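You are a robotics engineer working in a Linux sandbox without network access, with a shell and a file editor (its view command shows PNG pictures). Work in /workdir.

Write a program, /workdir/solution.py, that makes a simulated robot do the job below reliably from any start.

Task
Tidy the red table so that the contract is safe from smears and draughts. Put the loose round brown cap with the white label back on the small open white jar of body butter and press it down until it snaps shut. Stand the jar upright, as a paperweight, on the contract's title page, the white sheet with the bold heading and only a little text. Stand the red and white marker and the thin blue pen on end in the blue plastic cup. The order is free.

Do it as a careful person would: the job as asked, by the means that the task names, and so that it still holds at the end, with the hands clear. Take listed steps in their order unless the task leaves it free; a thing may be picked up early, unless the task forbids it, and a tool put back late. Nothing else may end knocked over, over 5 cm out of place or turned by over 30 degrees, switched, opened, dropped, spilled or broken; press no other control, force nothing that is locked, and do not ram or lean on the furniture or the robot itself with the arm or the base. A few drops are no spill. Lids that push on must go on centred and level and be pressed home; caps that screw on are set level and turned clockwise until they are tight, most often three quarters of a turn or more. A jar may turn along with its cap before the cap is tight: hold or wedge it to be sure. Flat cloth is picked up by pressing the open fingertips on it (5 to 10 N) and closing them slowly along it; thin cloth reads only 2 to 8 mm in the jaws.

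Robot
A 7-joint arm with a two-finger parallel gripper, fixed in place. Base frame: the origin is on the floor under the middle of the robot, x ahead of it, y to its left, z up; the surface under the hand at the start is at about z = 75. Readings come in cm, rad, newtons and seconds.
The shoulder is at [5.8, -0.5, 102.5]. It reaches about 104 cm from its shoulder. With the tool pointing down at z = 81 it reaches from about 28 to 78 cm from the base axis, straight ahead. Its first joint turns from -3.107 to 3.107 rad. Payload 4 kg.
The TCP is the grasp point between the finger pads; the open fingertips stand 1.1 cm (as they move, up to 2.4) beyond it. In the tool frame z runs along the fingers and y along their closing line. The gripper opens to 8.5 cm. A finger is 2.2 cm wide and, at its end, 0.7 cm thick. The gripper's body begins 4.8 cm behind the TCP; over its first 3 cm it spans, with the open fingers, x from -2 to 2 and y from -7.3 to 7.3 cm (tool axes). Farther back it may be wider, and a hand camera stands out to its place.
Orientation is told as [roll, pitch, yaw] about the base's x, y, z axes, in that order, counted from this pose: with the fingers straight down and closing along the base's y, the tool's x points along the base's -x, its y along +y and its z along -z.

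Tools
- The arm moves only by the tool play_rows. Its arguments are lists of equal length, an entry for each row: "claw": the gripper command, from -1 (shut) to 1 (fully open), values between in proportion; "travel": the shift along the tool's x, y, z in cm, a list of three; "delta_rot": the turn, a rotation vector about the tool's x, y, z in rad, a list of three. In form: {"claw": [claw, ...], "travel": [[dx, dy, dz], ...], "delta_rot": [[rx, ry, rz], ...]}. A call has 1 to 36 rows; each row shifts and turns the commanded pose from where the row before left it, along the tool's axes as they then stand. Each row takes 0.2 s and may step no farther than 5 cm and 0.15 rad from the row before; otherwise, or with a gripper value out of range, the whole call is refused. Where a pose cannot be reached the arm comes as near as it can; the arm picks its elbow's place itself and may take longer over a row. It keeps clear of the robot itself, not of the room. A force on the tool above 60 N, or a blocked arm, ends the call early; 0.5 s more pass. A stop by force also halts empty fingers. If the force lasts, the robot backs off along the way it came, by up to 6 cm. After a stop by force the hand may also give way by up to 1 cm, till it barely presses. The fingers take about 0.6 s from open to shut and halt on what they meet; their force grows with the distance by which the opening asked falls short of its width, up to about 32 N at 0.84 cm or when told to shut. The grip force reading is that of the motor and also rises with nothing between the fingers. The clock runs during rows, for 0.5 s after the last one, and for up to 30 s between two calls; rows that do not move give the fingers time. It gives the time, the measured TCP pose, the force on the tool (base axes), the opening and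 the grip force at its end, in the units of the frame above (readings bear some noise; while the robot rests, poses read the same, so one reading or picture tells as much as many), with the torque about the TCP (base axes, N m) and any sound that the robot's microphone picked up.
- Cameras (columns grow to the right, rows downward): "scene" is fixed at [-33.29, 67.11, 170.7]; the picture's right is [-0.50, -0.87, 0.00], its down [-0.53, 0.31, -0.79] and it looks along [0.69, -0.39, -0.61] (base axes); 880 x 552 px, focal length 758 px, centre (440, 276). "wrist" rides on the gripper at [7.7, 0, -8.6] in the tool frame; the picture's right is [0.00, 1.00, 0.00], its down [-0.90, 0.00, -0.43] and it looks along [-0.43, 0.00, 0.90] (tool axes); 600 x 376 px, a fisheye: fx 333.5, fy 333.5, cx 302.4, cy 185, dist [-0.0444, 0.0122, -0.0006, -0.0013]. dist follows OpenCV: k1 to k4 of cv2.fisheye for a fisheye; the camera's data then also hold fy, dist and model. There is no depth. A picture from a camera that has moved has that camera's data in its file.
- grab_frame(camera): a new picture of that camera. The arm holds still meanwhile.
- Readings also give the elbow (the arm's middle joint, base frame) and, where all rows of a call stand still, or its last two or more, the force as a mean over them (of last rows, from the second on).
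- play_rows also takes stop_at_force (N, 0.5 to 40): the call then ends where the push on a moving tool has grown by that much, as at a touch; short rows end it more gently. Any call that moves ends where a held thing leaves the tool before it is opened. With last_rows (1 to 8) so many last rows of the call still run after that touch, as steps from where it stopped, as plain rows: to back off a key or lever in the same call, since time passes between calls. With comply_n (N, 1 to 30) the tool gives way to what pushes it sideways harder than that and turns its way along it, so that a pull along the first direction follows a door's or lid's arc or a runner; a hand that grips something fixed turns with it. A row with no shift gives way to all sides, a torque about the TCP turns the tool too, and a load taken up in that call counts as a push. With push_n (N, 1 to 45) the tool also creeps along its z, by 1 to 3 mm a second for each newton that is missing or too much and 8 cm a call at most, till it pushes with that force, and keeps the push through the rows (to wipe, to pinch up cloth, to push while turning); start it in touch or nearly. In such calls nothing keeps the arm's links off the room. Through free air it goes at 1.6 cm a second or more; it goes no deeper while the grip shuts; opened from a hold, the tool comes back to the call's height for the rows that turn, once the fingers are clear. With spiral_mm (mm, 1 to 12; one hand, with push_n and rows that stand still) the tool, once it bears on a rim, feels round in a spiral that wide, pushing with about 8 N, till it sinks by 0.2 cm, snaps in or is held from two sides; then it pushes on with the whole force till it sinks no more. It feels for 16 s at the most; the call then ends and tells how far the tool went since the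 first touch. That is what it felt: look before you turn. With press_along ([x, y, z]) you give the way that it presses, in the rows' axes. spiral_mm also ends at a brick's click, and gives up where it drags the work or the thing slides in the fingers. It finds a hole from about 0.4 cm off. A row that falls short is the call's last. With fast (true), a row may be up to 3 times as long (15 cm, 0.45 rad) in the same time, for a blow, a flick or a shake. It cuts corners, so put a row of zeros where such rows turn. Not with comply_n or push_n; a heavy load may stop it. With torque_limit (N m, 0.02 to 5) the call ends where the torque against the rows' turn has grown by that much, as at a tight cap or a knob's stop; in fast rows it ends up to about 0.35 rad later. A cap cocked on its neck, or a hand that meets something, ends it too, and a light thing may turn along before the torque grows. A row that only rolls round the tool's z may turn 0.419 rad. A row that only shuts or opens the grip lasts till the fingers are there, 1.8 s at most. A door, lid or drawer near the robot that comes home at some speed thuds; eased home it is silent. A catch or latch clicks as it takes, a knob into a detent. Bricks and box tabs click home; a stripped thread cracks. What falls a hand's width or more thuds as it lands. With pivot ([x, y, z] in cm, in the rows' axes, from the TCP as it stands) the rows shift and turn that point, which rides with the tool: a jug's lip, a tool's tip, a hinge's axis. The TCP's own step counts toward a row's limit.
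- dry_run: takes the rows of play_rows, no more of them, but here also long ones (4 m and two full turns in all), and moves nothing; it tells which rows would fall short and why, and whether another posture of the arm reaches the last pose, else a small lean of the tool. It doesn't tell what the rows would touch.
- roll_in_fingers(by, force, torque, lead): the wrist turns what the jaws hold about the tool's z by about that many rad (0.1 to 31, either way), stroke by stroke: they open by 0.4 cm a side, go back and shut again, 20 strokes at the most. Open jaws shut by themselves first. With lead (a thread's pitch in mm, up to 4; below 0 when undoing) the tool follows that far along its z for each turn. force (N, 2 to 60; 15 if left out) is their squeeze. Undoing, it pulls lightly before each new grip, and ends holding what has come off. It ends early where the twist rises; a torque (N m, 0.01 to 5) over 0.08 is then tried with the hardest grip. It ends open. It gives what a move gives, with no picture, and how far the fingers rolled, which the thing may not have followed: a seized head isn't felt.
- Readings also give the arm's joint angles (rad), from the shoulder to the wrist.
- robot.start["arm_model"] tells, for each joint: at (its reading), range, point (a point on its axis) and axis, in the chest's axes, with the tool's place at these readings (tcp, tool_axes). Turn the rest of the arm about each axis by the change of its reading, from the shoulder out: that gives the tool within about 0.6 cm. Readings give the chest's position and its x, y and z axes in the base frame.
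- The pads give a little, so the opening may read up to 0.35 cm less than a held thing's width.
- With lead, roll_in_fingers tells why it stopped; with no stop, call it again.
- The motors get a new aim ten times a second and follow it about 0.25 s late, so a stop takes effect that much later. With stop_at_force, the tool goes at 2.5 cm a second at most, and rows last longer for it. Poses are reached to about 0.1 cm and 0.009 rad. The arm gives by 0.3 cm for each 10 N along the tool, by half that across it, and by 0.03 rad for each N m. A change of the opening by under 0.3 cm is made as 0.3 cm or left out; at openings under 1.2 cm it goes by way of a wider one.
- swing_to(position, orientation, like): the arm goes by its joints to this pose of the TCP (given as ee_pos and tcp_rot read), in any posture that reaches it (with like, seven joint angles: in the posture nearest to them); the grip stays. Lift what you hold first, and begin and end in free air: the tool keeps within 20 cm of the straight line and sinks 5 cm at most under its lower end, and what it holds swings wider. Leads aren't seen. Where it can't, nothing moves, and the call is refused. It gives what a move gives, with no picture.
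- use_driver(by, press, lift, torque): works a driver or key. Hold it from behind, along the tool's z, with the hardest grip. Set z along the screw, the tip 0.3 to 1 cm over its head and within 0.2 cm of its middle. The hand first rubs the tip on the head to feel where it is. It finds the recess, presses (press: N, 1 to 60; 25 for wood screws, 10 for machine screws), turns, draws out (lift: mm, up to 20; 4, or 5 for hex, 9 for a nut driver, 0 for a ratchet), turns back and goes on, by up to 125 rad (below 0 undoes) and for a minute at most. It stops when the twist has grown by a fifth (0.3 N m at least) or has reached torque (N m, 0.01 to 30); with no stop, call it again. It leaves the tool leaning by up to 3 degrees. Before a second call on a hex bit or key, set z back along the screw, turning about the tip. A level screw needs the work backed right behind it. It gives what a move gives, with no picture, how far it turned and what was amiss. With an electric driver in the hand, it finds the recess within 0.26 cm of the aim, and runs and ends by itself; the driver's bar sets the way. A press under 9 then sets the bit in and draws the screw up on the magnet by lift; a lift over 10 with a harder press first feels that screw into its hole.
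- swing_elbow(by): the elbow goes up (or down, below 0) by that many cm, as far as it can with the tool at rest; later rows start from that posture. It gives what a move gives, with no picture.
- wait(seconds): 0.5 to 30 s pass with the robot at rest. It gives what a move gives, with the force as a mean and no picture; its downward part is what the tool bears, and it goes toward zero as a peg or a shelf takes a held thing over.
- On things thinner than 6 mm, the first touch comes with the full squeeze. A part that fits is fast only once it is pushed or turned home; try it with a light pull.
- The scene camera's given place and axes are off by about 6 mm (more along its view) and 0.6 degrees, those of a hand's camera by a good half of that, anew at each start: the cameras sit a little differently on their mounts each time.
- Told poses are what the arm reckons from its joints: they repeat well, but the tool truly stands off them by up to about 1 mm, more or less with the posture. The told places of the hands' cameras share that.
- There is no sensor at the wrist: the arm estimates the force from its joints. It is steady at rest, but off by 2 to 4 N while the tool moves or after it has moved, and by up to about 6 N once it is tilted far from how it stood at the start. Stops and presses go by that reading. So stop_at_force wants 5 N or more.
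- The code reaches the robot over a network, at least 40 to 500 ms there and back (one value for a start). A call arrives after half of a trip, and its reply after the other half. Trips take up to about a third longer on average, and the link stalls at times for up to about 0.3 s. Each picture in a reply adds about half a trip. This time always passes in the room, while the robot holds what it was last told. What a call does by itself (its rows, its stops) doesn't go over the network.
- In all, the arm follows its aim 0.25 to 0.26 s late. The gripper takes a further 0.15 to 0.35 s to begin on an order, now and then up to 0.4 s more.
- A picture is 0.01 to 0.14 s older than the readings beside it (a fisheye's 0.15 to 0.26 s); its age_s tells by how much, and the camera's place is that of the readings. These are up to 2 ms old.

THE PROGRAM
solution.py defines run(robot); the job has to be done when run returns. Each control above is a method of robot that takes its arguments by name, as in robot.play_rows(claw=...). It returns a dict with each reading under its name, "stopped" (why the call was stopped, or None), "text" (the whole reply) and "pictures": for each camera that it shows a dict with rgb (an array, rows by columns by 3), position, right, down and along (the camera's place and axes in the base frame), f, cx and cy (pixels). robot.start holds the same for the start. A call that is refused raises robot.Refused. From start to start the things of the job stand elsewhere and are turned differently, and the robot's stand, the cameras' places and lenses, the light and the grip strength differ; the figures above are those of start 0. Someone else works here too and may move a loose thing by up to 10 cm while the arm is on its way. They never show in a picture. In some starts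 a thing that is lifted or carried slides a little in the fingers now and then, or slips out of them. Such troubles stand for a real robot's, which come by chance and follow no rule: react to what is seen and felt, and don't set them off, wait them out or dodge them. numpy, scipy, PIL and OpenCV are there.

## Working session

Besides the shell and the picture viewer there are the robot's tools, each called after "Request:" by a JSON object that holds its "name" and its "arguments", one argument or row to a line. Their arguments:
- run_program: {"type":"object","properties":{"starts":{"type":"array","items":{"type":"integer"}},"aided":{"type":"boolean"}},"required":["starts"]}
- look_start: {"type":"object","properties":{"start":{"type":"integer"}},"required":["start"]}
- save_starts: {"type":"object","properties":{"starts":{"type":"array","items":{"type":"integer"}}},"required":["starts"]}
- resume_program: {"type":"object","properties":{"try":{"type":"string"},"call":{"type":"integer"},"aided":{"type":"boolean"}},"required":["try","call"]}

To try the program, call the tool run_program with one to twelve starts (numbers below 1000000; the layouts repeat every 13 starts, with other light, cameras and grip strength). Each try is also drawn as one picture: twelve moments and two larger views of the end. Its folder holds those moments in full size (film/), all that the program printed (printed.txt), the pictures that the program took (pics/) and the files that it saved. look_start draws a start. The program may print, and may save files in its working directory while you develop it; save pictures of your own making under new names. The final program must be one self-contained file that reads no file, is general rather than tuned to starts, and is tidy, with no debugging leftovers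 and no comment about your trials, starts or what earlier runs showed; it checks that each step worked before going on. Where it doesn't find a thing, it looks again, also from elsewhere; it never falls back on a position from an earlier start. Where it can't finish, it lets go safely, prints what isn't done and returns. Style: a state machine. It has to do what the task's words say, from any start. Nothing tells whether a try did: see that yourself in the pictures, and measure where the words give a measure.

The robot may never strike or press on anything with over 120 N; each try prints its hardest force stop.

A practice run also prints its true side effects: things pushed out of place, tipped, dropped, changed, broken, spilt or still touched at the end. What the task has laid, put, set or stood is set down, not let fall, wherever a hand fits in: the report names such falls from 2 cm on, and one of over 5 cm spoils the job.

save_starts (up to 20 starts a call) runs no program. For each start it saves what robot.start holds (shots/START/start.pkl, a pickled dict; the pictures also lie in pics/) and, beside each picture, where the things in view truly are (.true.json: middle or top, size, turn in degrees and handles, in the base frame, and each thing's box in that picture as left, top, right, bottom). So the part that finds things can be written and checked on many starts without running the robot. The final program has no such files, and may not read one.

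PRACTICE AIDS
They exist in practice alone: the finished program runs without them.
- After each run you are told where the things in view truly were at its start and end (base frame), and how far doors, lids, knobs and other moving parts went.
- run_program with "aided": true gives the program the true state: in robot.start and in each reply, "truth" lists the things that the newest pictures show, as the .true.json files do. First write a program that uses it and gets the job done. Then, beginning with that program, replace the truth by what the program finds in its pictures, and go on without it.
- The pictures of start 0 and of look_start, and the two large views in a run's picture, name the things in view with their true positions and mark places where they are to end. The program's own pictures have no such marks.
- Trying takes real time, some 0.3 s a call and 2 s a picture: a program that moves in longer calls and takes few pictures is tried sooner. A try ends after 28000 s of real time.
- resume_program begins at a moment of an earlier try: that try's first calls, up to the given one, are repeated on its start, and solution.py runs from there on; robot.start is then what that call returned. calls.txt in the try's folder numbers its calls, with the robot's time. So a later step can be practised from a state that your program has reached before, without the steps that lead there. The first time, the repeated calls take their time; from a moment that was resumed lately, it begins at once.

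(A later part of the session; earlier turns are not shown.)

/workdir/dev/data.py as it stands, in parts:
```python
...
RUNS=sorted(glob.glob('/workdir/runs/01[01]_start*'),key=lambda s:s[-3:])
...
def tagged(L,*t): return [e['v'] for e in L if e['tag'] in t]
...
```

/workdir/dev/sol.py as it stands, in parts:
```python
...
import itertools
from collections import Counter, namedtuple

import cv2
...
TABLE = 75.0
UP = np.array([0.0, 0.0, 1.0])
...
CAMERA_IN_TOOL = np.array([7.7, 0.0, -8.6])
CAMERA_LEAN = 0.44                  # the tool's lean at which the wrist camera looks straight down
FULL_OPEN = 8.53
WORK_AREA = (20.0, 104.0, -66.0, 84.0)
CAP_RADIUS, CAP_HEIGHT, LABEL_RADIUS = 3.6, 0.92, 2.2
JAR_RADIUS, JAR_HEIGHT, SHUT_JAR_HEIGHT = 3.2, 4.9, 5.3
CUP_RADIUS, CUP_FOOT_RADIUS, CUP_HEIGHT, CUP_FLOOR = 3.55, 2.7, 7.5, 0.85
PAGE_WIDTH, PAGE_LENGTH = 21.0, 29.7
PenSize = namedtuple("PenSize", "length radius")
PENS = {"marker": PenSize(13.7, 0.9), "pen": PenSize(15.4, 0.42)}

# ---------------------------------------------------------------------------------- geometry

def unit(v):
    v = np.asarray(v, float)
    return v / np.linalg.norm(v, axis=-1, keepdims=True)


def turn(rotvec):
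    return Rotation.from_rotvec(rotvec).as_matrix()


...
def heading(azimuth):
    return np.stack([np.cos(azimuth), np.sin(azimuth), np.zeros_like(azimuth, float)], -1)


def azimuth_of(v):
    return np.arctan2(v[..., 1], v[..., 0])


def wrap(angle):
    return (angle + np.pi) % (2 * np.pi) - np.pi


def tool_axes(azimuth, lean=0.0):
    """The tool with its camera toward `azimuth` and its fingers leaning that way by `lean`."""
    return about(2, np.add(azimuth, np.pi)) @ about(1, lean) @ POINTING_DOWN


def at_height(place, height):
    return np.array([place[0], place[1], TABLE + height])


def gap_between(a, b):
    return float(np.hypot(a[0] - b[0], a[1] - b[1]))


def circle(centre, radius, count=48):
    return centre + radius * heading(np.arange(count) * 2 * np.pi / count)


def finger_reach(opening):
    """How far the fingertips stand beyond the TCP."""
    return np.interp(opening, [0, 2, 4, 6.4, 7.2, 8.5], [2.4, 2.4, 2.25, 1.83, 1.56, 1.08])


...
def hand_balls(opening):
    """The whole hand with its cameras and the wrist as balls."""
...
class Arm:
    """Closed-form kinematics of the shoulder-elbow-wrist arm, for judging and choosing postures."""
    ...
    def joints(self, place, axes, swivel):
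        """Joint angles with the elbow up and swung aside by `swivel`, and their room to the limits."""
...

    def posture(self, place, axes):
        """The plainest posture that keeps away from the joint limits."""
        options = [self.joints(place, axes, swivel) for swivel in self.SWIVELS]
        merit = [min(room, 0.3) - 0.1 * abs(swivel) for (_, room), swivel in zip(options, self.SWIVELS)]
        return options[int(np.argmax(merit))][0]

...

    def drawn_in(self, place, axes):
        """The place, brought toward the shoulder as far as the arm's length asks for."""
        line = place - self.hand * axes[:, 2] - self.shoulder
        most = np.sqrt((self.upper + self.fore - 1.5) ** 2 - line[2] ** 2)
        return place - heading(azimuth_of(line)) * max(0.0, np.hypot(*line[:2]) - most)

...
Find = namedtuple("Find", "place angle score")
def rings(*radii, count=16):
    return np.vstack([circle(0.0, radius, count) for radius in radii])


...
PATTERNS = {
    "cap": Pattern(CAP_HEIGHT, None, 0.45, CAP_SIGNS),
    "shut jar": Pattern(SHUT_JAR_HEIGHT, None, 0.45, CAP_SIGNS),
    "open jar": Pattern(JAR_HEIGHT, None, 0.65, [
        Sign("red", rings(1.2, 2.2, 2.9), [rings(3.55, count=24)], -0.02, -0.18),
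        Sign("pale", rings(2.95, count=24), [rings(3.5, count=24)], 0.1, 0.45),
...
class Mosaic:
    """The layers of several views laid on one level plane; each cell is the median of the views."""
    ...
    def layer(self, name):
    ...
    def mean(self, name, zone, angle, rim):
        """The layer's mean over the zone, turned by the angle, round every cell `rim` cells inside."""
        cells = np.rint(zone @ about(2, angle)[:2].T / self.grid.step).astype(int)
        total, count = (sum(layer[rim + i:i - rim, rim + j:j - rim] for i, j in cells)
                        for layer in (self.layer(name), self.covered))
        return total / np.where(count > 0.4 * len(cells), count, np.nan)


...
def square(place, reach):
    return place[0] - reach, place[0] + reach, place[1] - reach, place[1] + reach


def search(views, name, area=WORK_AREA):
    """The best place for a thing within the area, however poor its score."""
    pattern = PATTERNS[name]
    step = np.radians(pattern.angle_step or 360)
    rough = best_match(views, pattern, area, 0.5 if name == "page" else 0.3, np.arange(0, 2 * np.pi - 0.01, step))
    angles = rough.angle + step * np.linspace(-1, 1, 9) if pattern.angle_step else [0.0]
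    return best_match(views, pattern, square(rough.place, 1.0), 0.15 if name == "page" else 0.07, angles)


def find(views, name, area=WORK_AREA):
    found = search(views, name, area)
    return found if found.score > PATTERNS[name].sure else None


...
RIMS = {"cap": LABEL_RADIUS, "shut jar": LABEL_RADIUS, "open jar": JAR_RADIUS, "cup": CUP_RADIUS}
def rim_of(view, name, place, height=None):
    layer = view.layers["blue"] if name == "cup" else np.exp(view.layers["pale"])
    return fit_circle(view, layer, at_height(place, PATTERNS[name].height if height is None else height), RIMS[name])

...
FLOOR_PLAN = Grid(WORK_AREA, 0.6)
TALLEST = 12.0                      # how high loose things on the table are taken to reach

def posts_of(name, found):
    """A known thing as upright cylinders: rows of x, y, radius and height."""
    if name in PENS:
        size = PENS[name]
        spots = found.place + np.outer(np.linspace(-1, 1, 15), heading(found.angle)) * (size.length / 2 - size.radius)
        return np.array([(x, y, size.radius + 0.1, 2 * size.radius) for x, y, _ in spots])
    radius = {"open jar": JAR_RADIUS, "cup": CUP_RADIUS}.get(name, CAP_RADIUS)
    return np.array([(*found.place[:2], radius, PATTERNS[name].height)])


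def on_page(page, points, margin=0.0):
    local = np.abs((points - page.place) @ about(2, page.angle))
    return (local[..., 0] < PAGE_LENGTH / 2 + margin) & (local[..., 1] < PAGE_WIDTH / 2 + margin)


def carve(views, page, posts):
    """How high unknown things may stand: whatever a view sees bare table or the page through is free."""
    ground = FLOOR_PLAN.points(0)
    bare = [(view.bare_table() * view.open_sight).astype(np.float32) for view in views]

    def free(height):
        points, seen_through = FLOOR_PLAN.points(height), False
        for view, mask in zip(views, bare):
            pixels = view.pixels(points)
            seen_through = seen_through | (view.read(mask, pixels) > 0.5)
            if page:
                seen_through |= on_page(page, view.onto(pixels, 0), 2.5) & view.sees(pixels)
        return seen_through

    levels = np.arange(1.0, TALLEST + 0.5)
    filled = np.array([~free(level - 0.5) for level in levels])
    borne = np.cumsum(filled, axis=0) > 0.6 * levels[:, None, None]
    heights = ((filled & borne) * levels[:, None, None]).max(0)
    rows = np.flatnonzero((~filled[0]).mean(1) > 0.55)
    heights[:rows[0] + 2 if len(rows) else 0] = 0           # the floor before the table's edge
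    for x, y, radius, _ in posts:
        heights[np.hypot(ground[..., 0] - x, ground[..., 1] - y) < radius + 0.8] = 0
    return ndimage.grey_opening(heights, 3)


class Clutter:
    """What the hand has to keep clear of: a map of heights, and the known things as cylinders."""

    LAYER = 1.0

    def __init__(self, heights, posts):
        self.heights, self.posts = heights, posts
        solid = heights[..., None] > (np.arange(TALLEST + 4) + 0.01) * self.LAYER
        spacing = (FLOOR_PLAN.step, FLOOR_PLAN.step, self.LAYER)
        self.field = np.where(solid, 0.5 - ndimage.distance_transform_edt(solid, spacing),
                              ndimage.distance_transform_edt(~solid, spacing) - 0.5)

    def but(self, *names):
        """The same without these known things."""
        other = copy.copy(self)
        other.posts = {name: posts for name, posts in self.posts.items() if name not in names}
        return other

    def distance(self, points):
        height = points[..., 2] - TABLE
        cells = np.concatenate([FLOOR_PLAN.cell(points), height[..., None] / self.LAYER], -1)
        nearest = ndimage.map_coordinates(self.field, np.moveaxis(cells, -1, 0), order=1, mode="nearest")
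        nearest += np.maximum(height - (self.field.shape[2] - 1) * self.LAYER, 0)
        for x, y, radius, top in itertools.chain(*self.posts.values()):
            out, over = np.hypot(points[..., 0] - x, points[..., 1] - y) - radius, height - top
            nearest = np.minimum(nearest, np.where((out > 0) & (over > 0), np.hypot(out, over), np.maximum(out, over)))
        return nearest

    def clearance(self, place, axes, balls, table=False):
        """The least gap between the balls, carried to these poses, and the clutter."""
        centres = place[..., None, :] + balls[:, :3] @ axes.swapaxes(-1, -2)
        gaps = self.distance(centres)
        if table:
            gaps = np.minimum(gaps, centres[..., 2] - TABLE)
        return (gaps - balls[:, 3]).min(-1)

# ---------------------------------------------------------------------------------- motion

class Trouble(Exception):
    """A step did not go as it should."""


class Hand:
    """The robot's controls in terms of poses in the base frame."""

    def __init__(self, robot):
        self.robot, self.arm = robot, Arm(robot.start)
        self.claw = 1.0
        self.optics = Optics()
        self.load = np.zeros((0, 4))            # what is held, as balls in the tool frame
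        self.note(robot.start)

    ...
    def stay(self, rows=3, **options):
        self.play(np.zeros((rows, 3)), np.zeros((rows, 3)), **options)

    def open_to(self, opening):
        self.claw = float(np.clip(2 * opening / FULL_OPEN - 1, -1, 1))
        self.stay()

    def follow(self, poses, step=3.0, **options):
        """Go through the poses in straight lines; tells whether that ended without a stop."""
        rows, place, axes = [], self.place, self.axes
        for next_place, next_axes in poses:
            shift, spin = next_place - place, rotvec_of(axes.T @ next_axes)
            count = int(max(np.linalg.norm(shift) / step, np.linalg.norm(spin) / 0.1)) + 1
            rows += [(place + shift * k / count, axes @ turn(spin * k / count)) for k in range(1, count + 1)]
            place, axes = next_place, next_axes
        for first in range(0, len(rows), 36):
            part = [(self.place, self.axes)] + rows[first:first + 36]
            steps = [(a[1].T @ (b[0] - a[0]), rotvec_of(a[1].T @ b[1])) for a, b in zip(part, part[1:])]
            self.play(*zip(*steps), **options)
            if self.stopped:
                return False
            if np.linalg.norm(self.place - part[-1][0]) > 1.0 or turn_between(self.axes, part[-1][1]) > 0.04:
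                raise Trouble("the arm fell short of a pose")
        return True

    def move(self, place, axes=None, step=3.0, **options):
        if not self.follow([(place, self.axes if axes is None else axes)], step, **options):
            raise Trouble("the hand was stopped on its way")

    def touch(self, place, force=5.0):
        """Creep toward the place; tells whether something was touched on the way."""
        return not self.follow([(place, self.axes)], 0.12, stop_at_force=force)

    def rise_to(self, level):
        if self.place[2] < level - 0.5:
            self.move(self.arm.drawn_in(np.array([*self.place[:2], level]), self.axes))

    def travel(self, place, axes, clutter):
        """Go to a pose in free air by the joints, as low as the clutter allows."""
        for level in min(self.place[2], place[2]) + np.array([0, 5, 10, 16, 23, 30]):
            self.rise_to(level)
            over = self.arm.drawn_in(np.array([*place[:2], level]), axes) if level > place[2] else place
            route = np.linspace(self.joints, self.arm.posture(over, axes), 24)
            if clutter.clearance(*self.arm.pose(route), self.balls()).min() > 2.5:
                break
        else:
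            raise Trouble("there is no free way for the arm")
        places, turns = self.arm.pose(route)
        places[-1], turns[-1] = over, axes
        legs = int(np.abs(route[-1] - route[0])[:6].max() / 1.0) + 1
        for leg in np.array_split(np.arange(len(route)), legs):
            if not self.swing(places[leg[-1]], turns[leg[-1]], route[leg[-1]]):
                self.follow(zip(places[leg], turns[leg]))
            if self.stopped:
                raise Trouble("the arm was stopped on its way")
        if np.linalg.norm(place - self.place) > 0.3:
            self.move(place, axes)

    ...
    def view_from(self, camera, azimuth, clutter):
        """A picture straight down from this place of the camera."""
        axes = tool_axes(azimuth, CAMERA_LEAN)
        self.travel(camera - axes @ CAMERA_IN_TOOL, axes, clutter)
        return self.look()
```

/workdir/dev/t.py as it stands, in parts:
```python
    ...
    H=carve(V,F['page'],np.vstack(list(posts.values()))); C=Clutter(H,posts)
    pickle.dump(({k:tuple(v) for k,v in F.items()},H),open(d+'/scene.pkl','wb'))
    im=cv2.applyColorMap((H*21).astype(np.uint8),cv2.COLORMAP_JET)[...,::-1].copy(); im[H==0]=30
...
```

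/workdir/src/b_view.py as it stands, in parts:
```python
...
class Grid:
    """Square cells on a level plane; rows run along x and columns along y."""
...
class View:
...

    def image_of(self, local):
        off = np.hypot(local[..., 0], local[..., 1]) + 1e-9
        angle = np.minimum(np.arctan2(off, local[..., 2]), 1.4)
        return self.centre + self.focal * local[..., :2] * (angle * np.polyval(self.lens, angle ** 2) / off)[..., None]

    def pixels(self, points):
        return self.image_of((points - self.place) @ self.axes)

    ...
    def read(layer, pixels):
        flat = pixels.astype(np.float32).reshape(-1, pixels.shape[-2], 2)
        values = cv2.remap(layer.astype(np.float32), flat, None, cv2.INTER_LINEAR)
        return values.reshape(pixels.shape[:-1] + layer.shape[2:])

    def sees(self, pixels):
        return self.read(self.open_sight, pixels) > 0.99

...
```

View /workdir/pics/m.png

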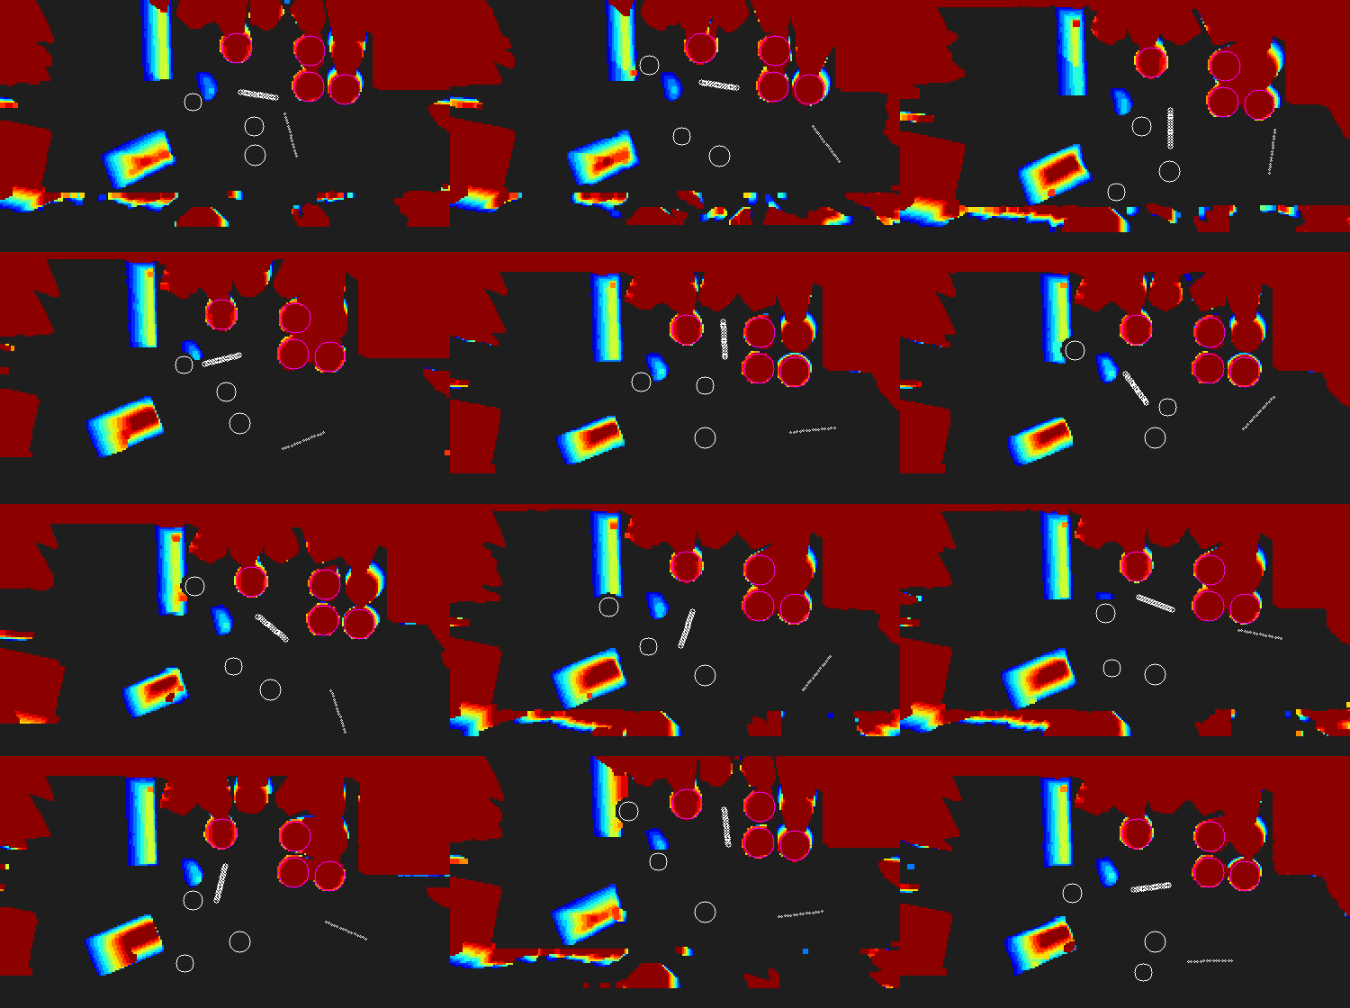

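```bash
cd /workdir; python3 - <<'E'
s=open('src/a_head.py').read()
a=s.index('    def posture('); b=s.index('    def drawn_in')
s=s[:a]+'''    def choices(self, place, axes):
        """Postures for several swivels, and their merit: the room to the limits, less a bit for swivel."""
        postures, rooms = zip(*(self.joints(place, axes, swivel) for swivel in self.SWIVELS))
        return postures, [np.minimum(room, 0.5) - 0.15 * abs(swivel) for room, swivel in zip(rooms, self.SWIVELS)]

    def posture(self, place, axes):
        postures, merits = self.choices(place, axes)
        return postures[int(np.argmax(merits))]

    def room(self, place, axes):
        """Room to the joint limits, 0.5 at most; below zero the pose is out of reach."""
        return np.max(self.choices(place, axes)[1], axis=0)

'''+s[b:]
s=s.replace("from collections import Counter, namedtuple","from collections import Counter, namedtuple\nfrom enum import Enum, auto")
s=s.replace('''PAGE_WIDTH,''','''CUP_MOUTH, CUP_FLOOR_RADIUS = 3.3, 2.55
PAGE_WIDTH,''').replace("CUP_RADIUS, CUP_FOOT_RADIUS, CUP_HEIGHT, CUP_FLOOR = 3.55, 2.7, 7.5, 0.85","CUP_RADIUS, CUP_HEIGHT, CUP_FLOOR = 3.6, 7.5, 0.85")
s=s.replace('''

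# ---------------------------------------------------------------------------------- geometry''','''

class Trouble(Exception):
    """A step did not go as it should."""


# ---------------------------------------------------------------------------------- geometry''')
open('src/a_head.py','w').write(s)

s=open('src/b_view.py').read()
s=s.replace('''    def image_of(self, local):''','''    def hide(self, outline):
        """Take what lies within these points out of sight."""
        cv2.fillConvexPoly(self.open_sight, cv2.convexHull(self.pixels(outline).astype(np.int32)), 0)

    def image_of(self, local):''')
open('src/b_view.py','w').write(s)

s=open('src/c_find.py').read()
s=s.replace('''def search(views, name, area=WORK_AREA):
    """The best place for a thing within the area, however poor its score."""
    pattern = PATTERNS[name]
''','''def search(views, name, area=WORK_AREA, height=None):
    """The best place for a thing within the area, however poor its score."""
    pattern = PATTERNS[name] if height is None else PATTERNS[name]._replace(height=height)
''')
s=s.replace('''def find(views, name, area=WORK_AREA):
    found = search(views, name, area)''','''def find(views, name, area=WORK_AREA, height=None):
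    found = search(views, name, area, height)''')
s+='''

Standing = namedtuple("Standing", "foot way score")


def ramp(layer, none, full):
    return np.clip((layer - none) / (full - none), 0, 1)


def pen_colour(view, name):
    """How much each pixel looks like this pen."""
    layers = view.layers
    if name == "pen":
        return ramp(layers["blue"], -0.05, 0.25) * ramp(layers["cyan"], 0.38, 0.25)
    white = ramp(np.abs(layers["blue"]), 0.22, 0.1) * ramp(layers["pale"], 4.5, 4.9)
    return np.maximum(white, ramp(layers["red"], 0.4, 0.52))


def search_standing(views, name, cup):
    """The line from the cup's floor over its rim that shows this pen best."""
    size = PENS[name]
    feet = Grid(square(cup.place, 2.4), 0.4).points(CUP_FLOOR).reshape(-1, 3)
    feet = feet[np.linalg.norm((feet - cup.place)[:, :2], axis=1) < CUP_FLOOR_RADIUS - size.radius + 0.4]
    rests = at_height(cup.place, CUP_HEIGHT) + rings(*(CUP_MOUTH - size.radius - np.array([0.1, 0.5, 1.1])), count=60)
    feet, ways = np.repeat(feet, len(rests), axis=0), unit(rests - feet[:, None]).reshape(-1, 3)
    points = feet[:, None] + ways[:, None] * np.linspace(8.5, size.length - 0.6, 8)[:, None]
    scores = []
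    for view in views:
        colour = pen_colour(view, name)
        aside = unit(np.cross(points - view.place, ways[:, None])) * (size.radius + 0.55)
        middle, left, right = (view.read(colour, view.pixels(points + k * aside)) for k in (0, -1, 1))
        scores.append((view.sees(view.pixels(points)) * (middle - (left + right) / 2)).mean(1))
    score = np.sort(scores, axis=0)[-4:].mean(0)
    best = np.argmax(score)
    return Standing(feet[best], ways[best], float(score[best]))
'''
open('src/c_find.py','w').write(s)

s=open('src/d_clutter.py').read()
a=s.index('def posts_of'); b=s.index('def on_page')
s=s[:a]+'''def posts_of(name, found):
    """A known thing as upright cylinders: rows of x, y, radius, lowest and highest height."""
    if name not in PENS:
        radius = {"open jar": JAR_RADIUS, "cup": CUP_RADIUS}.get(name, CAP_RADIUS)
        return np.array([(*found.place[:2], radius, -1.0, PATTERNS[name].height)])
    size = PENS[name]
    if isinstance(found, Standing):
        end, way = found.foot, found.way
    else:
        way = heading(found.angle)
        end = found.place + size.radius * UP - way * size.length / 2
    spots = end + np.outer(np.linspace(size.radius, size.length - size.radius, 14), way) - TABLE * UP
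    return np.array([(x, y, size.radius, z - size.radius, z + size.radius) for x, y, z in spots])


'''+s[b:]
s=s.replace('''    rows = np.flatnonzero((~filled[0]).mean(1) > 0.55)
    heights[:rows[0] + 2 if len(rows) else 0] = 0           # the floor before the table's edge
    for x, y, radius, _ in posts:
        heights[np.hypot(ground[..., 0] - x, ground[..., 1] - y) < radius + 0.8] = 0
''','''    heights[FLOOR_PLAN.x < edge + 1.0] = 0
    for x, y, radius, *_ in itertools.chain(*posts.values()):
        heights[np.hypot(FLOOR_PLAN.x - x, FLOOR_PLAN.y - y) < radius + 0.9] = 0
''').replace('''    ground = FLOOR_PLAN.points(0)
''','').replace('def carve(views, page, posts):','''def table_edge(views):
    """The x at which the table begins."""
    redness = np.median(Mosaic(views, FLOOR_PLAN, 0).layer("red"), axis=1)[:len(FLOOR_PLAN.x) // 2]
    return FLOOR_PLAN.x[np.argmax(redness[2:] - redness[:-2]) + 1, 0]


def carve(views, page, posts, edge):''')
a=s.index('class Clutter:')
s=s[:a]+'''class Clutter:
    """What the hand has to keep clear of: a map of heights, and the known things as cylinders."""

    def __init__(self, heights, posts, edge):
        self.heights, self.posts, self.edge = heights, posts, edge
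        solid = heights[..., None] > np.arange(TALLEST + 4) + 0.01
        spacing = (FLOOR_PLAN.step, FLOOR_PLAN.step, 1.0)
        self.field = np.where(solid, 0.4 - ndimage.distance_transform_edt(solid, spacing),
                              ndimage.distance_transform_edt(~solid, spacing) - 0.4)

    @classmethod
    def unseen(cls):
        return cls(np.full(FLOOR_PLAN.x.shape, TALLEST), {}, WORK_AREA[0])

    @classmethod
    def seen_in(cls, views, things):
        posts = {name: posts_of(name, found) for name, found in things.items() if name != "page"}
        edge = table_edge(views)
        return cls(carve(views, things.get("page"), posts, edge), posts, edge)

    def but(self, *names):
        """The same without these known things."""
        other = copy.copy(self)
        other.posts = {name: posts for name, posts in self.posts.items() if name not in names}
        return other

    def distance(self, points):
        height = points[..., 2] - TABLE
        cells = np.concatenate([FLOOR_PLAN.cell(points), height[..., None]], -1)
        nearest = ndimage.map_coordinates(self.field, np.moveaxis(cells, -1, 0), order=1, mode="nearest")
        nearest += np.maximum(height - (self.field.shape[2] - 1), 0)
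        for x, y, radius, low, high in itertools.chain(*self.posts.values()):
            out = np.hypot(points[..., 0] - x, points[..., 1] - y) - radius
            over = np.maximum(height - high, low - height)
            nearest = np.minimum(nearest, np.where((out > 0) & (over > 0), np.hypot(out, over), np.maximum(out, over)))
        return nearest

    def gaps(self, place, axes, balls, table=False):
        """The gap between each of the balls, carried to these poses, and the clutter."""
        centres = place[..., None, :] + balls[:, :3] @ axes.swapaxes(-1, -2)
        distance = self.distance(centres)
        return (np.minimum(distance, centres[..., 2] - TABLE) if table else distance) - balls[:, 3]

    def crowding(self, place, axes, balls):
        return (np.clip(1.6 - self.gaps(place, axes, balls), 0, None) ** 2).sum(-1)
'''
open('src/d_clutter.py','w').write(s)

s=open('src/e_hand.py').read()
s=s.replace('''class Trouble(Exception):
    """A step did not go as it should."""


''','')
s=s.replace("clutter.clearance(*self.arm.pose(route), self.balls()).min() > 2.5","clutter.gaps(*self.arm.pose(route), self.balls(), table=True).min() > 3.0")
a=s.index('    def touch('); b=s.index('    def rise_to')
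s=s[:a]+'''    def set_down(self, place, slack=0.5):
        """Lower the hand to where it should touch, and feel for that; tells by how much higher it did."""
        self.follow([(place + slack * UP, self.axes)], 0.5, stop_at_force=8)
        for _ in range(3):
            if self.follow([(place - 1.4 * UP, self.axes)], 0.12, stop_at_force=5):
                raise Trouble("nothing was felt under the hand")
            if self.place[2] - place[2] < slack or not self.keeps_load():
                break
        return self.place[2] - place[2]

'''+s[b:]
s=s.replace('''        self.load = np.zeros((0, 4))            # what is held, as balls in the tool frame
''','''        self.load, self.load_width = NO_LOAD, None
''').replace('class Hand:','NO_LOAD = np.zeros((0, 4))\n\n\nclass Hand:')
s=s.replace('''    def follow(self''','''    def grasp(self, grip):
        self.open_to(0.0)
        self.load, self.load_width = grip.load, grip.width
        if not self.keeps_load():
            raise Trouble(f"the fingers shut to {self.opening:.1f} cm, not to about {grip.width:.1f}")

    def keeps_load(self):
        return self.load_width is None or abs(self.opening - self.load_width) < 0.38

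    def release(self, opening):
        self.load, self.load_width = NO_LOAD, None
        self.open_to(min(self.opening + 0.4, opening))
        self.open_to(opening)

    def follow(self''')
s=s.replace('''            if self.stopped:
                return False
''','''            if not self.keeps_load():
                raise Trouble("the thing slipped out of the fingers")
            if self.stopped:
                return False
''').replace(" or not self.keeps_load():\n                break",":\n                break")
s=s.replace('''            if self.stopped:
                raise Trouble("the arm was stopped on its way")''','''            if self.stopped or not self.keeps_load():
                raise Trouble("the arm was stopped or lost its load on the way")''')
s=s.replace("        self.travel(camera - axes @ CAMERA_IN_TOOL, axes, clutter)","        self.travel(self.arm.drawn_in(camera - axes @ CAMERA_IN_TOOL, axes), axes, clutter)")
open('src/e_hand.py','w').write(s)
E
cat > src/d_plan.py <<'E'

# ---------------------------------------------------------------------------------- planning

# `anchor` is the held thing's own point in the tool frame (a cap's top, a pen's foot), `load` is
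# the thing as balls in that frame, and `width` is what the shut fingers should read.
Grip = namedtuple("Grip", "place axes opening width lean anchor load")
Insertion = namedtuple("Insertion", "facing axes entry seat")

AZIMUTHS = np.radians(np.arange(-180, 180, 15))
HOVER = 9.0
CAP_RISE = 4.49                     # how much higher the cap lies loose on the jar than on the table
JAR_LOOK = (6.5, 5.0)               # from how far behind and above its seat the jar is looked at
CUP_LOOK = 35.0                     # the camera's height for a look at the cup


def combinations(*choices):
    return [column.ravel() for column in np.meshgrid(*choices, indexing="ij")]


def pen_balls(name, foot, way):
    size = PENS[name]
    spots = foot + np.outer(np.linspace(size.radius, size.length - size.radius, 14), way)
    return np.column_stack([spots, np.full(len(spots), size.radius)])


def shifted(balls, by):
    return balls + [*by, 0.0]


class Planner:
    """Chooses grips and ways by their strain: nearness to the clutter and to the joint limits."""

    def __init__(self, arm, clutter, variety=0.0):
        self.arm, self.clutter, self.variety = arm, clutter, variety

    def reach_strain(self, place, axes):
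        room = self.arm.room(place, axes)
        return np.where(room > 0.04, 14 * (0.5 - room) ** 2, np.inf)

    def strain(self, places, axes, opening, clutter):
        return sum(clutter.crowding(place, axes, hand_balls(opening)) + self.reach_strain(place, axes) / len(places)
                   for place in places)

    def best(self, strain, what):
        """The least strained choice; after failures some chance is mixed in, so that tries differ."""
        choice = int(np.argmin(strain + self.variety * np.random.default_rng().random(len(strain))))
        if not strain[choice] < 60:
            raise Trouble(f"there is no room or reach to {what}")
        return choice

    def turn_strain(self, place, azimuth):
        return 0.15 * wrap(azimuth - self.arm.azimuth(place)) ** 2

    # ---- the cap and the jar, both held by the cap's rim

    def round_strain(self, top, azimuth, lean, depth, names):
        """The strain of holding a cap whose top is at `top`, with the TCP `depth` before that."""
        axes = tool_axes(azimuth, lean)
        place = top + axes[..., 2] * depth[..., None] - 0.4 * UP
        strain = self.strain([place, place + 5 * UP], axes, FULL_OPEN, self.clutter.but(*names))
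        return strain + self.turn_strain(place, azimuth), place, axes

    def round_grip(self, name, found, goal, leans):
        """A grip on the cap, loose or on the jar, with which it can also be brought to `goal`."""
        top = at_height(found.place, PATTERNS[name].height)
        lean, azimuth = combinations(leans, AZIMUTHS)
        fingertips = (0.35 - 1.1 * np.sin(lean)) / np.cos(lean) if name == "cap" else np.full_like(lean, 1.5)
        depth = fingertips - finger_reach(2 * CAP_RADIUS)
        strain, places, axes = self.round_strain(top, azimuth, lean, depth, [name])
        later = self.round_strain(goal, azimuth, lean, depth, [name, "open jar"])[0].reshape(len(leans), -1).min(1)
        k = self.best(strain + np.repeat(later + 0.7 * np.arange(len(leans)), len(AZIMUTHS)), f"take the {name}")
        below = [0.45] if name == "cap" else [0.45, 2.5, SHUT_JAR_HEIGHT - 0.5]
        spots = np.vstack([circle(top - drop * UP, CAP_RADIUS - 0.5, 10) for drop in below])
        load = np.column_stack([(spots - places[k]) @ axes[k], np.full(len(spots), 0.5)])
        return Grip(places[k], axes[k], FULL_OPEN, 2 * CAP_RADIUS, lean[k], (top - places[k]) @ axes[k], load)

    def round_pose(self, grip, top):
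        """The pose that brings the held cap's top to `top`."""
        axes = tool_axes(AZIMUTHS, grip.lean)
        places = top - axes @ grip.anchor
        strain = self.strain([places, places + 5 * UP], axes, FULL_OPEN, self.clutter.but("open jar"))
        k = self.best(strain + self.turn_strain(places, AZIMUTHS), "set it down")
        return places[k], axes[k]

    def tops(self):
        """The clutter's heights with the known things drawn in."""
        tops = self.clutter.heights.copy()
        for x, y, radius, _, high in itertools.chain(*self.clutter.posts.values()):
            tops = np.maximum(tops, high * (np.hypot(FLOOR_PLAN.x - x, FLOOR_PLAN.y - y) < radius + 0.3))
        return tops

    def free_spot(self, near):
        """A place on the table near this one with room for the hand."""
        room = ndimage.distance_transform_edt((self.tops() == 0) & (FLOOR_PLAN.x > self.clutter.edge), FLOOR_PLAN.step)
        reach = np.hypot(FLOOR_PLAN.x - self.arm.shoulder[0], FLOOR_PLAN.y - self.arm.shoulder[1])
        way = np.hypot(FLOOR_PLAN.x - near[0], FLOOR_PLAN.y - near[1])
        cell = np.unravel_index(np.argmax(np.minimum(room, 9) - 0.1 * way - np.abs(reach - 50).clip(14)), room.shape)
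        return at_height(FLOOR_PLAN.place(cell), 0)

    def low_way(self, start, goal):
        """Places from start to goal that lead round the taller things."""
        disc = cv2.getStructuringElement(cv2.MORPH_ELLIPSE, (25, 25))
        toll = 1 + 0.6 * np.clip(cv2.dilate(self.tops(), disc) - 2, 0, None) + 5 * (FLOOR_PLAN.x < self.clutter.edge + 5)
        toll = cv2.blur(toll, (5, 5))[::2, ::2]
        index = np.arange(toll.size).reshape(toll.shape)
        links = [(index[:-1], index[1:], 1), (index[:, :-1], index[:, 1:], 1),
                 (index[:-1, :-1], index[1:, 1:], 2 ** 0.5), (index[:-1, 1:], index[1:, :-1], 2 ** 0.5)]
        here, there, length = (np.concatenate([np.broadcast_to(link[k], link[0].shape).ravel() for link in links])
                               for k in range(3))
        graph = coo_matrix((length * (toll.flat[here] + toll.flat[there]), (here, there)), (toll.size,) * 2)
        first, last = (np.ravel_multi_index((FLOOR_PLAN.cell(p) / 2).round().astype(int), toll.shape, mode="clip")
                       for p in (start, goal))
        onward = dijkstra(graph, directed=False, indices=last, return_predecessors=True)[1]
        cells = [first]
        while cells[-1] != last:
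            cells.append(onward[cells[-1]])
        way = FLOOR_PLAN.place(2 * np.column_stack(np.unravel_index(cells, toll.shape)))
        return np.vstack([start[:2], ndimage.uniform_filter1d(way, 5, axis=0, mode="nearest")[2:-2:2], goal[:2]])

    def carriage(self, grip, start, goal, lowest):
        """Poses that carry a level load from pose to pose, as low as is safe but not under `lowest`."""
        way = self.low_way(start[0], goal[0])
        turns = [wrap(azimuth_of(axes[:, 0]) - self.arm.azimuth(place)) for place, axes in (start, goal)]
        count = max(len(way), int(abs(turns[1] - turns[0]) / 0.15) + 2)
        way = np.column_stack([np.interp(np.linspace(1, len(way), count), np.arange(len(way)) + 1, c) for c in way.T])
        places = np.column_stack([way, np.full(count, lowest)])
        axes = tool_axes(self.arm.azimuth(places) + np.linspace(*turns, count), grip.lean)
        balls = np.vstack([hand_balls(grip.width), grip.load])
        for _ in range(16):
            places[:, 2] += self.clutter.gaps(places, axes, balls).min(-1) < 0.9
        places[:, 2] = ndimage.maximum_filter1d(places[:, 2], 3)
        if self.arm.room(places, axes).min() < 0:
            raise Trouble("the way for the load is out of reach")
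        return list(zip(places, axes))

    # ---- the pens, held near one end with the camera behind it

    def pen_grip(self, name, found, cup):
        size, thin = PENS[name], name == "pen"
        leans, tilts = ([0.3, 0.2, 0.38], [0, -0.12, 0.12]) if thin else ([0.45, 0.3, 0.6], [0, -0.18, 0.18, -0.35, 0.35])
        lengths = size.length - np.array([3.2, 2.2, 4.4])
        lean, length, flip, tilt = combinations(leans, lengths, [0, 1], tilts)
        way = heading(found.angle + np.pi * flip)                   # toward the end that becomes the foot
        axes = turn(way * tilt[:, None]) @ tool_axes(azimuth_of(-way), -lean)
        foot = found.place + size.radius * UP + way * size.length / 2
        opening = 2 * size.radius + 2.0
        corner = 0.95 * np.sin(lean) + (opening / 2 + 0.3) * np.abs(np.sin(tilt))
        depth = (size.radius - corner) / -axes[:, 2, 2] - finger_reach(opening)
        places = foot - way * length[:, None] + axes[..., 2] * depth[:, None]
        strain = self.strain([places, places + 4 * UP, places + HOVER * UP], axes, opening, self.clutter.but(name))
        strain += 4 * np.abs(lean - leans[0]) + 0.3 * np.abs(length - lengths[0]) + 8 * np.abs(tilt) + 9 * thin * flip
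        strain += self.turn_strain(places, azimuth_of(-way))
        for _ in range(6):
            k = self.best(strain, f"take the {name}")
            anchor = (foot[k] - places[k]) @ axes[k]
            grip = Grip(places[k], axes[k], opening, 2 * size.radius, lean[k], anchor,
                        pen_balls(name, anchor, -way[k] @ axes[k]))
            try:
                self.insertion(name, grip, cup)
                return grip
            except Trouble:
                strain[(lean == lean[k]) & (length == length[k])] = np.inf
        raise Trouble(f"there is no way to stand the {name} in the cup")

    def insertion(self, name, grip, cup, facings=AZIMUTHS):
        """How the held pen goes into the cup, to stand there leaning a little on the rim."""
        radius = PENS[name].radius
        facing, aside, slant = combinations(facings, [0, -0.8, 0.8, -1.6, 1.6, -2.3, 2.3], [0.16, 0.11])
        outward = heading(facing + aside)
        axes = turn(np.cross(UP, outward) * slant[:, None]) @ tool_axes(facing, np.pi / 2 - grip.lean)
        foot = CUP_MOUTH - radius - 0.08 - (CUP_HEIGHT - CUP_FLOOR) * np.tan(slant)
        seat = at_height(cup.place, CUP_FLOOR) + outward * foot[:, None] - axes @ grip.anchor
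        entry = seat - outward * (foot[:, None] - 0.7) + (CUP_HEIGHT - CUP_FLOOR + 1.2) * UP
        look_axes = tool_axes(facing, CAMERA_LEAN)
        look = at_height(cup.place, CUP_LOOK) - look_axes @ CAMERA_IN_TOOL
        others = self.clutter.but(name)
        strain = self.strain([entry, seat, seat - 5 * axes[..., 2]], axes, 2 * radius + 1.4, others)
        between = turn(Rotation.from_matrix(axes @ look_axes.swapaxes(-1, -2)).as_rotvec() / 2) @ look_axes
        for place, pose in (((look + entry) / 2, between), (entry, axes), ((entry + seat) / 2, axes), (seat, axes)):
            strain += 3 * (np.clip(0.8 - others.but("cup").gaps(place, pose, grip.load), 0, None) ** 2).sum(-1)
        strain += self.reach_strain((look + entry) / 2, between) + self.turn_strain(seat, facing)
        wrist_bend = np.abs(self.arm.joints(seat, axes, 0.0)[0][:, 5])
        strain += 0.5 * np.abs(np.abs(aside) - 0.8) + 8 * (0.16 - slant) + 6 * np.clip(0.4 - wrist_bend, 0, None)
        k = self.best(strain, f"stand the {name} in the cup")
        return Insertion(facing[k], axes[k], entry[k], seat[k])
E
cat > src/f_job.py <<'E'

# ---------------------------------------------------------------------------------- the job

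class State(Enum):
    CALIBRATE = auto()
    SURVEY = auto()
    SEARCH = auto()
    CHOOSE = auto()
    TAKE_CAP = auto()
    FIT_CAP = auto()
    PRESS_CAP = auto()
    TAKE_JAR = auto()
    SET_JAR = auto()
    TAKE_PEN = auto()
    STAND_PEN = auto()
    RECOVER = auto()
    FINISH = auto()
    END = auto()


# Camera stations: reach from the shoulder, azimuth in degrees, height over the table.
SURVEY_STATIONS = [(46, -38, 47), (68, -28, 47), (56, -10, 47), (70, 3, 47), (56, 20, 47), (68, 35, 47),
                   (44, 36, 47), (41, 0, 47)]
SEARCH_STATIONS = [(38, -55, 36), (58, -45, 36), (72, -14, 36), (74, 18, 36), (60, 45, 38), (34, 45, 36),
                   (50, 8, 34), (34, -15, 36)]
GOALS = {"cap": "the cap is not snapped onto the jar", "jar": "the jar does not stand on the title page",
         "marker": "the marker does not stand in the cup", "pen": "the pen does not stand in the cup"}
MOST_TRIES, MOST_SEARCHES, MOST_TROUBLES = 5, 3, 20


class Job:
    """One method for each state; each returns the next state, or raises Trouble."""

    def __init__(self, robot):
        self.hand = Hand(robot)
        self.arm = self.hand.arm
        self.clutter = Clutter.unseen()
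        self.views, self.things = [], {}
        self.goal = self.grip = None
        self.snapped = False
        self.tries, self.searches, self.troubles = Counter(), 0, 0

    def run(self):
        state = State.CALIBRATE
        while state is not State.END:
            try:
                state = getattr(self, state.name.lower())()
            except (Trouble, self.hand.robot.Refused) as trouble:
                print(f"{state.name}: {trouble}")
                self.troubles += 1
                state = State.FINISH if state is State.RECOVER and self.troubles > MOST_TROUBLES else State.RECOVER

    @property
    def planner(self):
        return Planner(self.arm, self.clutter, variety=1.5 * max(self.tries[self.goal] - 1, 0))

    # ---- looking

    def tour(self, stations):
        views = []
        for reach, degrees, height in stations:
            azimuth = np.radians(degrees)
            camera = at_height(self.arm.shoulder + reach * heading(azimuth), height)
            views.append(self.hand.view_from(camera, azimuth, self.clutter))
        return views

    def calibrate(self):
        self.views = self.tour(SURVEY_STATIONS)
        camera = at_height(self.arm.shoulder + 47 * heading(-0.17), 27)
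        near = [self.hand.view_from(camera, azimuth, self.clutter) for azimuth in (-2.45, -0.95, 0.65, 2.15)]
        self.hand.optics = calibrate(self.views + near)
        return State.CHOOSE

    def survey(self):
        self.views = self.tour(SURVEY_STATIONS)
        return State.CHOOSE

    def search(self):
        self.searches += 1
        self.views = self.tour([(reach + 2 * self.searches, degrees, height) for reach, degrees, height in SEARCH_STATIONS])
        return State.CHOOSE

    def take_stock(self):
        views = self.views
        things = {name: find(views, name) for name in ("page", "cup", "shut jar")}
        if not things["shut jar"]:
            things.update({name: find(views, name) for name in ("open jar", "cap")})
        for name in PENS:
            standing = things["cup"] and search_standing(views, name, things["cup"])
            things[name] = standing if standing and standing.score > 0.3 else find(views, name)
        self.things = {name: found for name, found in things.items() if found}
        self.clutter = Clutter.seen_in(views, self.things)
        self.snapped &= "open jar" not in self.things or "cap" not in self.things

    def undone(self):
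        jar, page = self.things.get("shut jar"), self.things.get("page")
        done = {"cap": jar and self.snapped, "jar": jar and page and gap_between(jar.place, page.place) < 4.0,
                **{name: isinstance(self.things.get(name), Standing) for name in PENS}}
        return [goal for goal in GOALS if not done[goal]]

    def choose(self):
        self.take_stock()
        needs = {"cap": {"shut jar"} if "shut jar" in self.things else {"cap", "open jar"},
                 "jar": {"shut jar", "page"}, **{name: {name, "cup"} for name in PENS}}
        goals = [goal for goal in self.undone() if self.tries[goal] < MOST_TRIES and (goal != "jar" or self.snapped)]
        for goal in goals:
            if needs[goal] <= set(self.things):
                self.goal = goal
                self.tries[goal] += 1
                return {"cap": State.TAKE_CAP, "jar": State.TAKE_JAR}.get(goal, State.TAKE_PEN)
            if self.searches < MOST_SEARCHES:
                return State.SEARCH
        return State.FINISH

    def note(self, name, found):
        self.things[name] = found
        self.clutter.posts[name] = posts_of(name, found)

    def sight(self, view, name):
        """The thing in this view, near where it was seen last."""
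        found = find([view], name, square(self.things[name].place, 12))
        if found and name in RIMS:
            rim = rim_of(view, name, found.place)
            if rim.share > 0.6 and abs(rim.radius - RIMS[name]) < 0.15:
                found = found._replace(place=at_height(rim.centre, 0))
        return found

    def look_down_on(self, name):
        for aside in (0, -7, 7):
            place = self.things[name].place
            azimuth = self.arm.azimuth(place) + (1.2 if gap_between(place, self.arm.shoulder) < 40 else 0.0)
            camera = at_height(place, 28 + abs(aside)) + [0, aside, 0]
            found = self.sight(self.hand.view_from(camera, azimuth, self.clutter), name)
            if found:
                return self.note(name, found)
        raise Trouble(f"the {name} is not where it was seen")

    # ---- taking

    def take(self, name, plan):
        """Grasp a thing, after a last look from just above it has shown that it is still in place."""
        hand = self.hand
        for _ in range(3):
            self.look_down_on(name)
            known = self.things[name]
            grip = plan(known)
            hand.open_to(grip.opening)
            above = self.arm.drawn_in(grip.place + HOVER * UP, grip.axes)
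            hand.travel(above, grip.axes, self.clutter)
            hand.move(grip.place + 3.4 * UP, grip.axes, stop_at_force=10)
            seen = self.sight(hand.look(), name)
            if seen and gap_between(seen.place, known.place) < 0.8 and abs(np.sin(seen.angle - known.angle)) < 0.1:
                break
            hand.move(above)
            hand.open_to(FULL_OPEN)
            self.note(name, seen or known)
        else:
            raise Trouble(f"the {name} was not seen between the fingers")
        if name in PENS:
            if hand.set_down(grip.place) > 0.5:
                raise Trouble(f"the fingers met something beside the {name}")
            hand.move(hand.place + 0.17 * UP)
        else:
            hand.move(grip.place, step=0.5, stop_at_force=8)
        self.grip = grip._replace(place=hand.place, anchor=grip.anchor + (grip.place - hand.place) @ grip.axes)
        hand.grasp(self.grip)
        self.clutter = self.clutter.but(name)

    def carry(self, pose, lift):
        """Carry the cap or the jar to a pose, at least `lift` above where it stood."""
        hand = self.hand
        poses = self.planner.carriage(self.grip, (hand.place, hand.axes), pose, self.grip.place[2] + lift)
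        hand.move(poses[0][0], step=1.0)
        if not hand.follow(poses[1:]):
            raise Trouble("the hand was stopped on its way")

    def leave(self, opening):
        """Let go and draw the fingers back along themselves."""
        hand = self.hand
        hand.release(opening)
        hand.move(hand.place - 5 * hand.axes[:, 2], step=1.0)
        hand.rise_to(hand.place[2] + 8)
        hand.open_to(FULL_OPEN)

    # ---- the cap

    def take_cap(self):
        name = "shut jar" if "shut jar" in self.things else "cap"
        seat = at_height(self.things.get("open jar", self.things[name]).place, CAP_RISE + CAP_HEIGHT)
        self.take(name, lambda found: self.planner.round_grip(name, found, seat, [0.0, 0.1, 0.2]))
        return State.FIT_CAP if name == "cap" else State.PRESS_CAP

    def label_in_hand(self, view):
        """Where the held cap's middle is; it has to lie level."""
        top = self.hand.place + self.hand.axes @ self.grip.anchor
        found = find([view], "cap", square(top, 2.0), top[2] - TABLE)
        label = found and rim_of(view, "cap", found.place, top[2] - TABLE)
        if not label or label.share < 0.5 or label.oval > 0.08:
            raise Trouble("the cap does not lie level in the fingers")
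        view.hide(circle(label.centre, CAP_RADIUS + 0.2))
        return label.centre

    def fit_cap(self):
        hand = self.hand
        for _ in range(3):
            known = self.things["open jar"]
            seat, axes = self.planner.round_pose(self.grip, at_height(known.place, CAP_RISE + CAP_HEIGHT))
            self.carry((seat - JAR_LOOK[0] * heading(azimuth_of(axes[:, 0])), axes), CAP_RISE + 1.5)
            hand.rise_to(seat[2] + JAR_LOOK[1])
            view = hand.look()
            label = self.label_in_hand(view)
            jar = self.sight(view, "open jar")
            if not jar:
                raise Trouble("the jar is not where it was seen")
            self.note("open jar", jar)
            if gap_between(jar.place, known.place) < 1.5:
                break
        else:
            raise Trouble("the jar does not stay in its place")
        seat = np.array([*(hand.place + jar.place - label)[:2], seat[2]])
        hand.move(np.array([*seat[:2], hand.place[2]]))
        if abs(hand.set_down(seat, 0.8)) > 0.8:
            raise Trouble("the cap did not come to lie on the jar")
        return State.PRESS_CAP

    def press_cap(self):
        hand = self.hand
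        down = (-UP @ hand.axes).tolist()
        for options in ({"push_n": 25}, {"push_n": 32, "spiral_mm": 4}):
            hand.stay(8, press_along=down, **options)
            if "snap" in hand.heard:
                self.snapped = True
                hand.move(hand.place + 0.3 * UP)
                self.leave(FULL_OPEN)
                return State.SURVEY
            hand.move(hand.place + 0.7 * UP)
        raise Trouble("the cap did not snap")

    # ---- the jar

    def take_jar(self):
        top = at_height(self.things["page"].place, SHUT_JAR_HEIGHT)
        self.take("shut jar", lambda found: self.planner.round_grip("shut jar", found, top, [0.35, 0.5, 0.2, 0.65]))
        return State.SET_JAR

    def set_jar(self):
        place, axes = self.planner.round_pose(self.grip, at_height(self.things["page"].place, SHUT_JAR_HEIGHT + 0.1))
        self.carry((place, axes), 3.2)
        if self.hand.set_down(place, 0.8) > 0.8:
            raise Trouble("the jar did not come to stand on the page")
        self.leave(FULL_OPEN)
        return State.SURVEY

    # ---- the pens

    def take_pen(self):
        self.take(self.goal, lambda found: self.planner.pen_grip(self.goal, found, self.things["cup"]))
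        self.hand.move(self.hand.place + 3 * UP, step=1.0)
        self.hand.rise_to(self.grip.place[2] + HOVER)
        return State.STAND_PEN

    def stand_pen(self):
        hand, name = self.hand, self.goal
        for _ in range(3):
            known = self.things["cup"]
            facing = self.planner.insertion(name, self.grip, known).facing
            cup = self.sight(hand.view_from(at_height(known.place, CUP_LOOK), facing, self.clutter), "cup")
            if not cup:
                raise Trouble("the cup is not where it was seen")
            self.note("cup", cup)
            for other, found in self.things.items():
                if isinstance(found, Standing):
                    self.note(other, found._replace(foot=found.foot + cup.place - known.place))
            if gap_between(cup.place, known.place) < 2.0:
                break
        else:
            raise Trouble("the cup does not stay in its place")
        way = self.planner.insertion(name, self.grip, cup, [facing])
        hand.move(way.entry, way.axes, step=1.5)
        if abs(hand.set_down(way.seat, 0.6)) > 0.6:
            raise Trouble(f"the {name} did not come to stand on the cup's floor")
        self.leave(self.grip.width + 1.4)
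        return State.SURVEY

    # ---- ending

    def put_back(self):
        """Lay or stand what is held on the table again."""
        hand, grip = self.hand, self.grip
        if self.goal in PENS:
            hand.rise_to(TABLE + 24)
            hand.travel(self.arm.drawn_in(grip.place + HOVER * UP, grip.axes), grip.axes, self.clutter)
            hand.move(grip.place + 3 * UP, stop_at_force=10)
            hand.set_down(grip.place)
        else:
            hand.move(hand.place + 1.5 * UP)
            spot = self.planner.free_spot(hand.place)
            place, axes = self.planner.round_pose(grip, at_height(spot, CAP_HEIGHT))
            self.carry((place, axes), max(TABLE + SHUT_JAR_HEIGHT + 5 - grip.place[2], 0.0))
            self.snapped = hand.set_down(place, 5.0) > 3.5
        self.leave(grip.opening)

    def recover(self):
        hand = self.hand
        if hand.load_width and hand.keeps_load():
            self.put_back()
        else:
            hand.release(min(hand.opening + 1.5, FULL_OPEN))
            hand.rise_to(TABLE + 22)
            hand.open_to(FULL_OPEN)
        return State.FINISH if self.troubles > MOST_TROUBLES else State.SURVEY

    def finish(self):
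        for goal in self.undone():
            print("Not done:", GOALS[goal])
        return State.END


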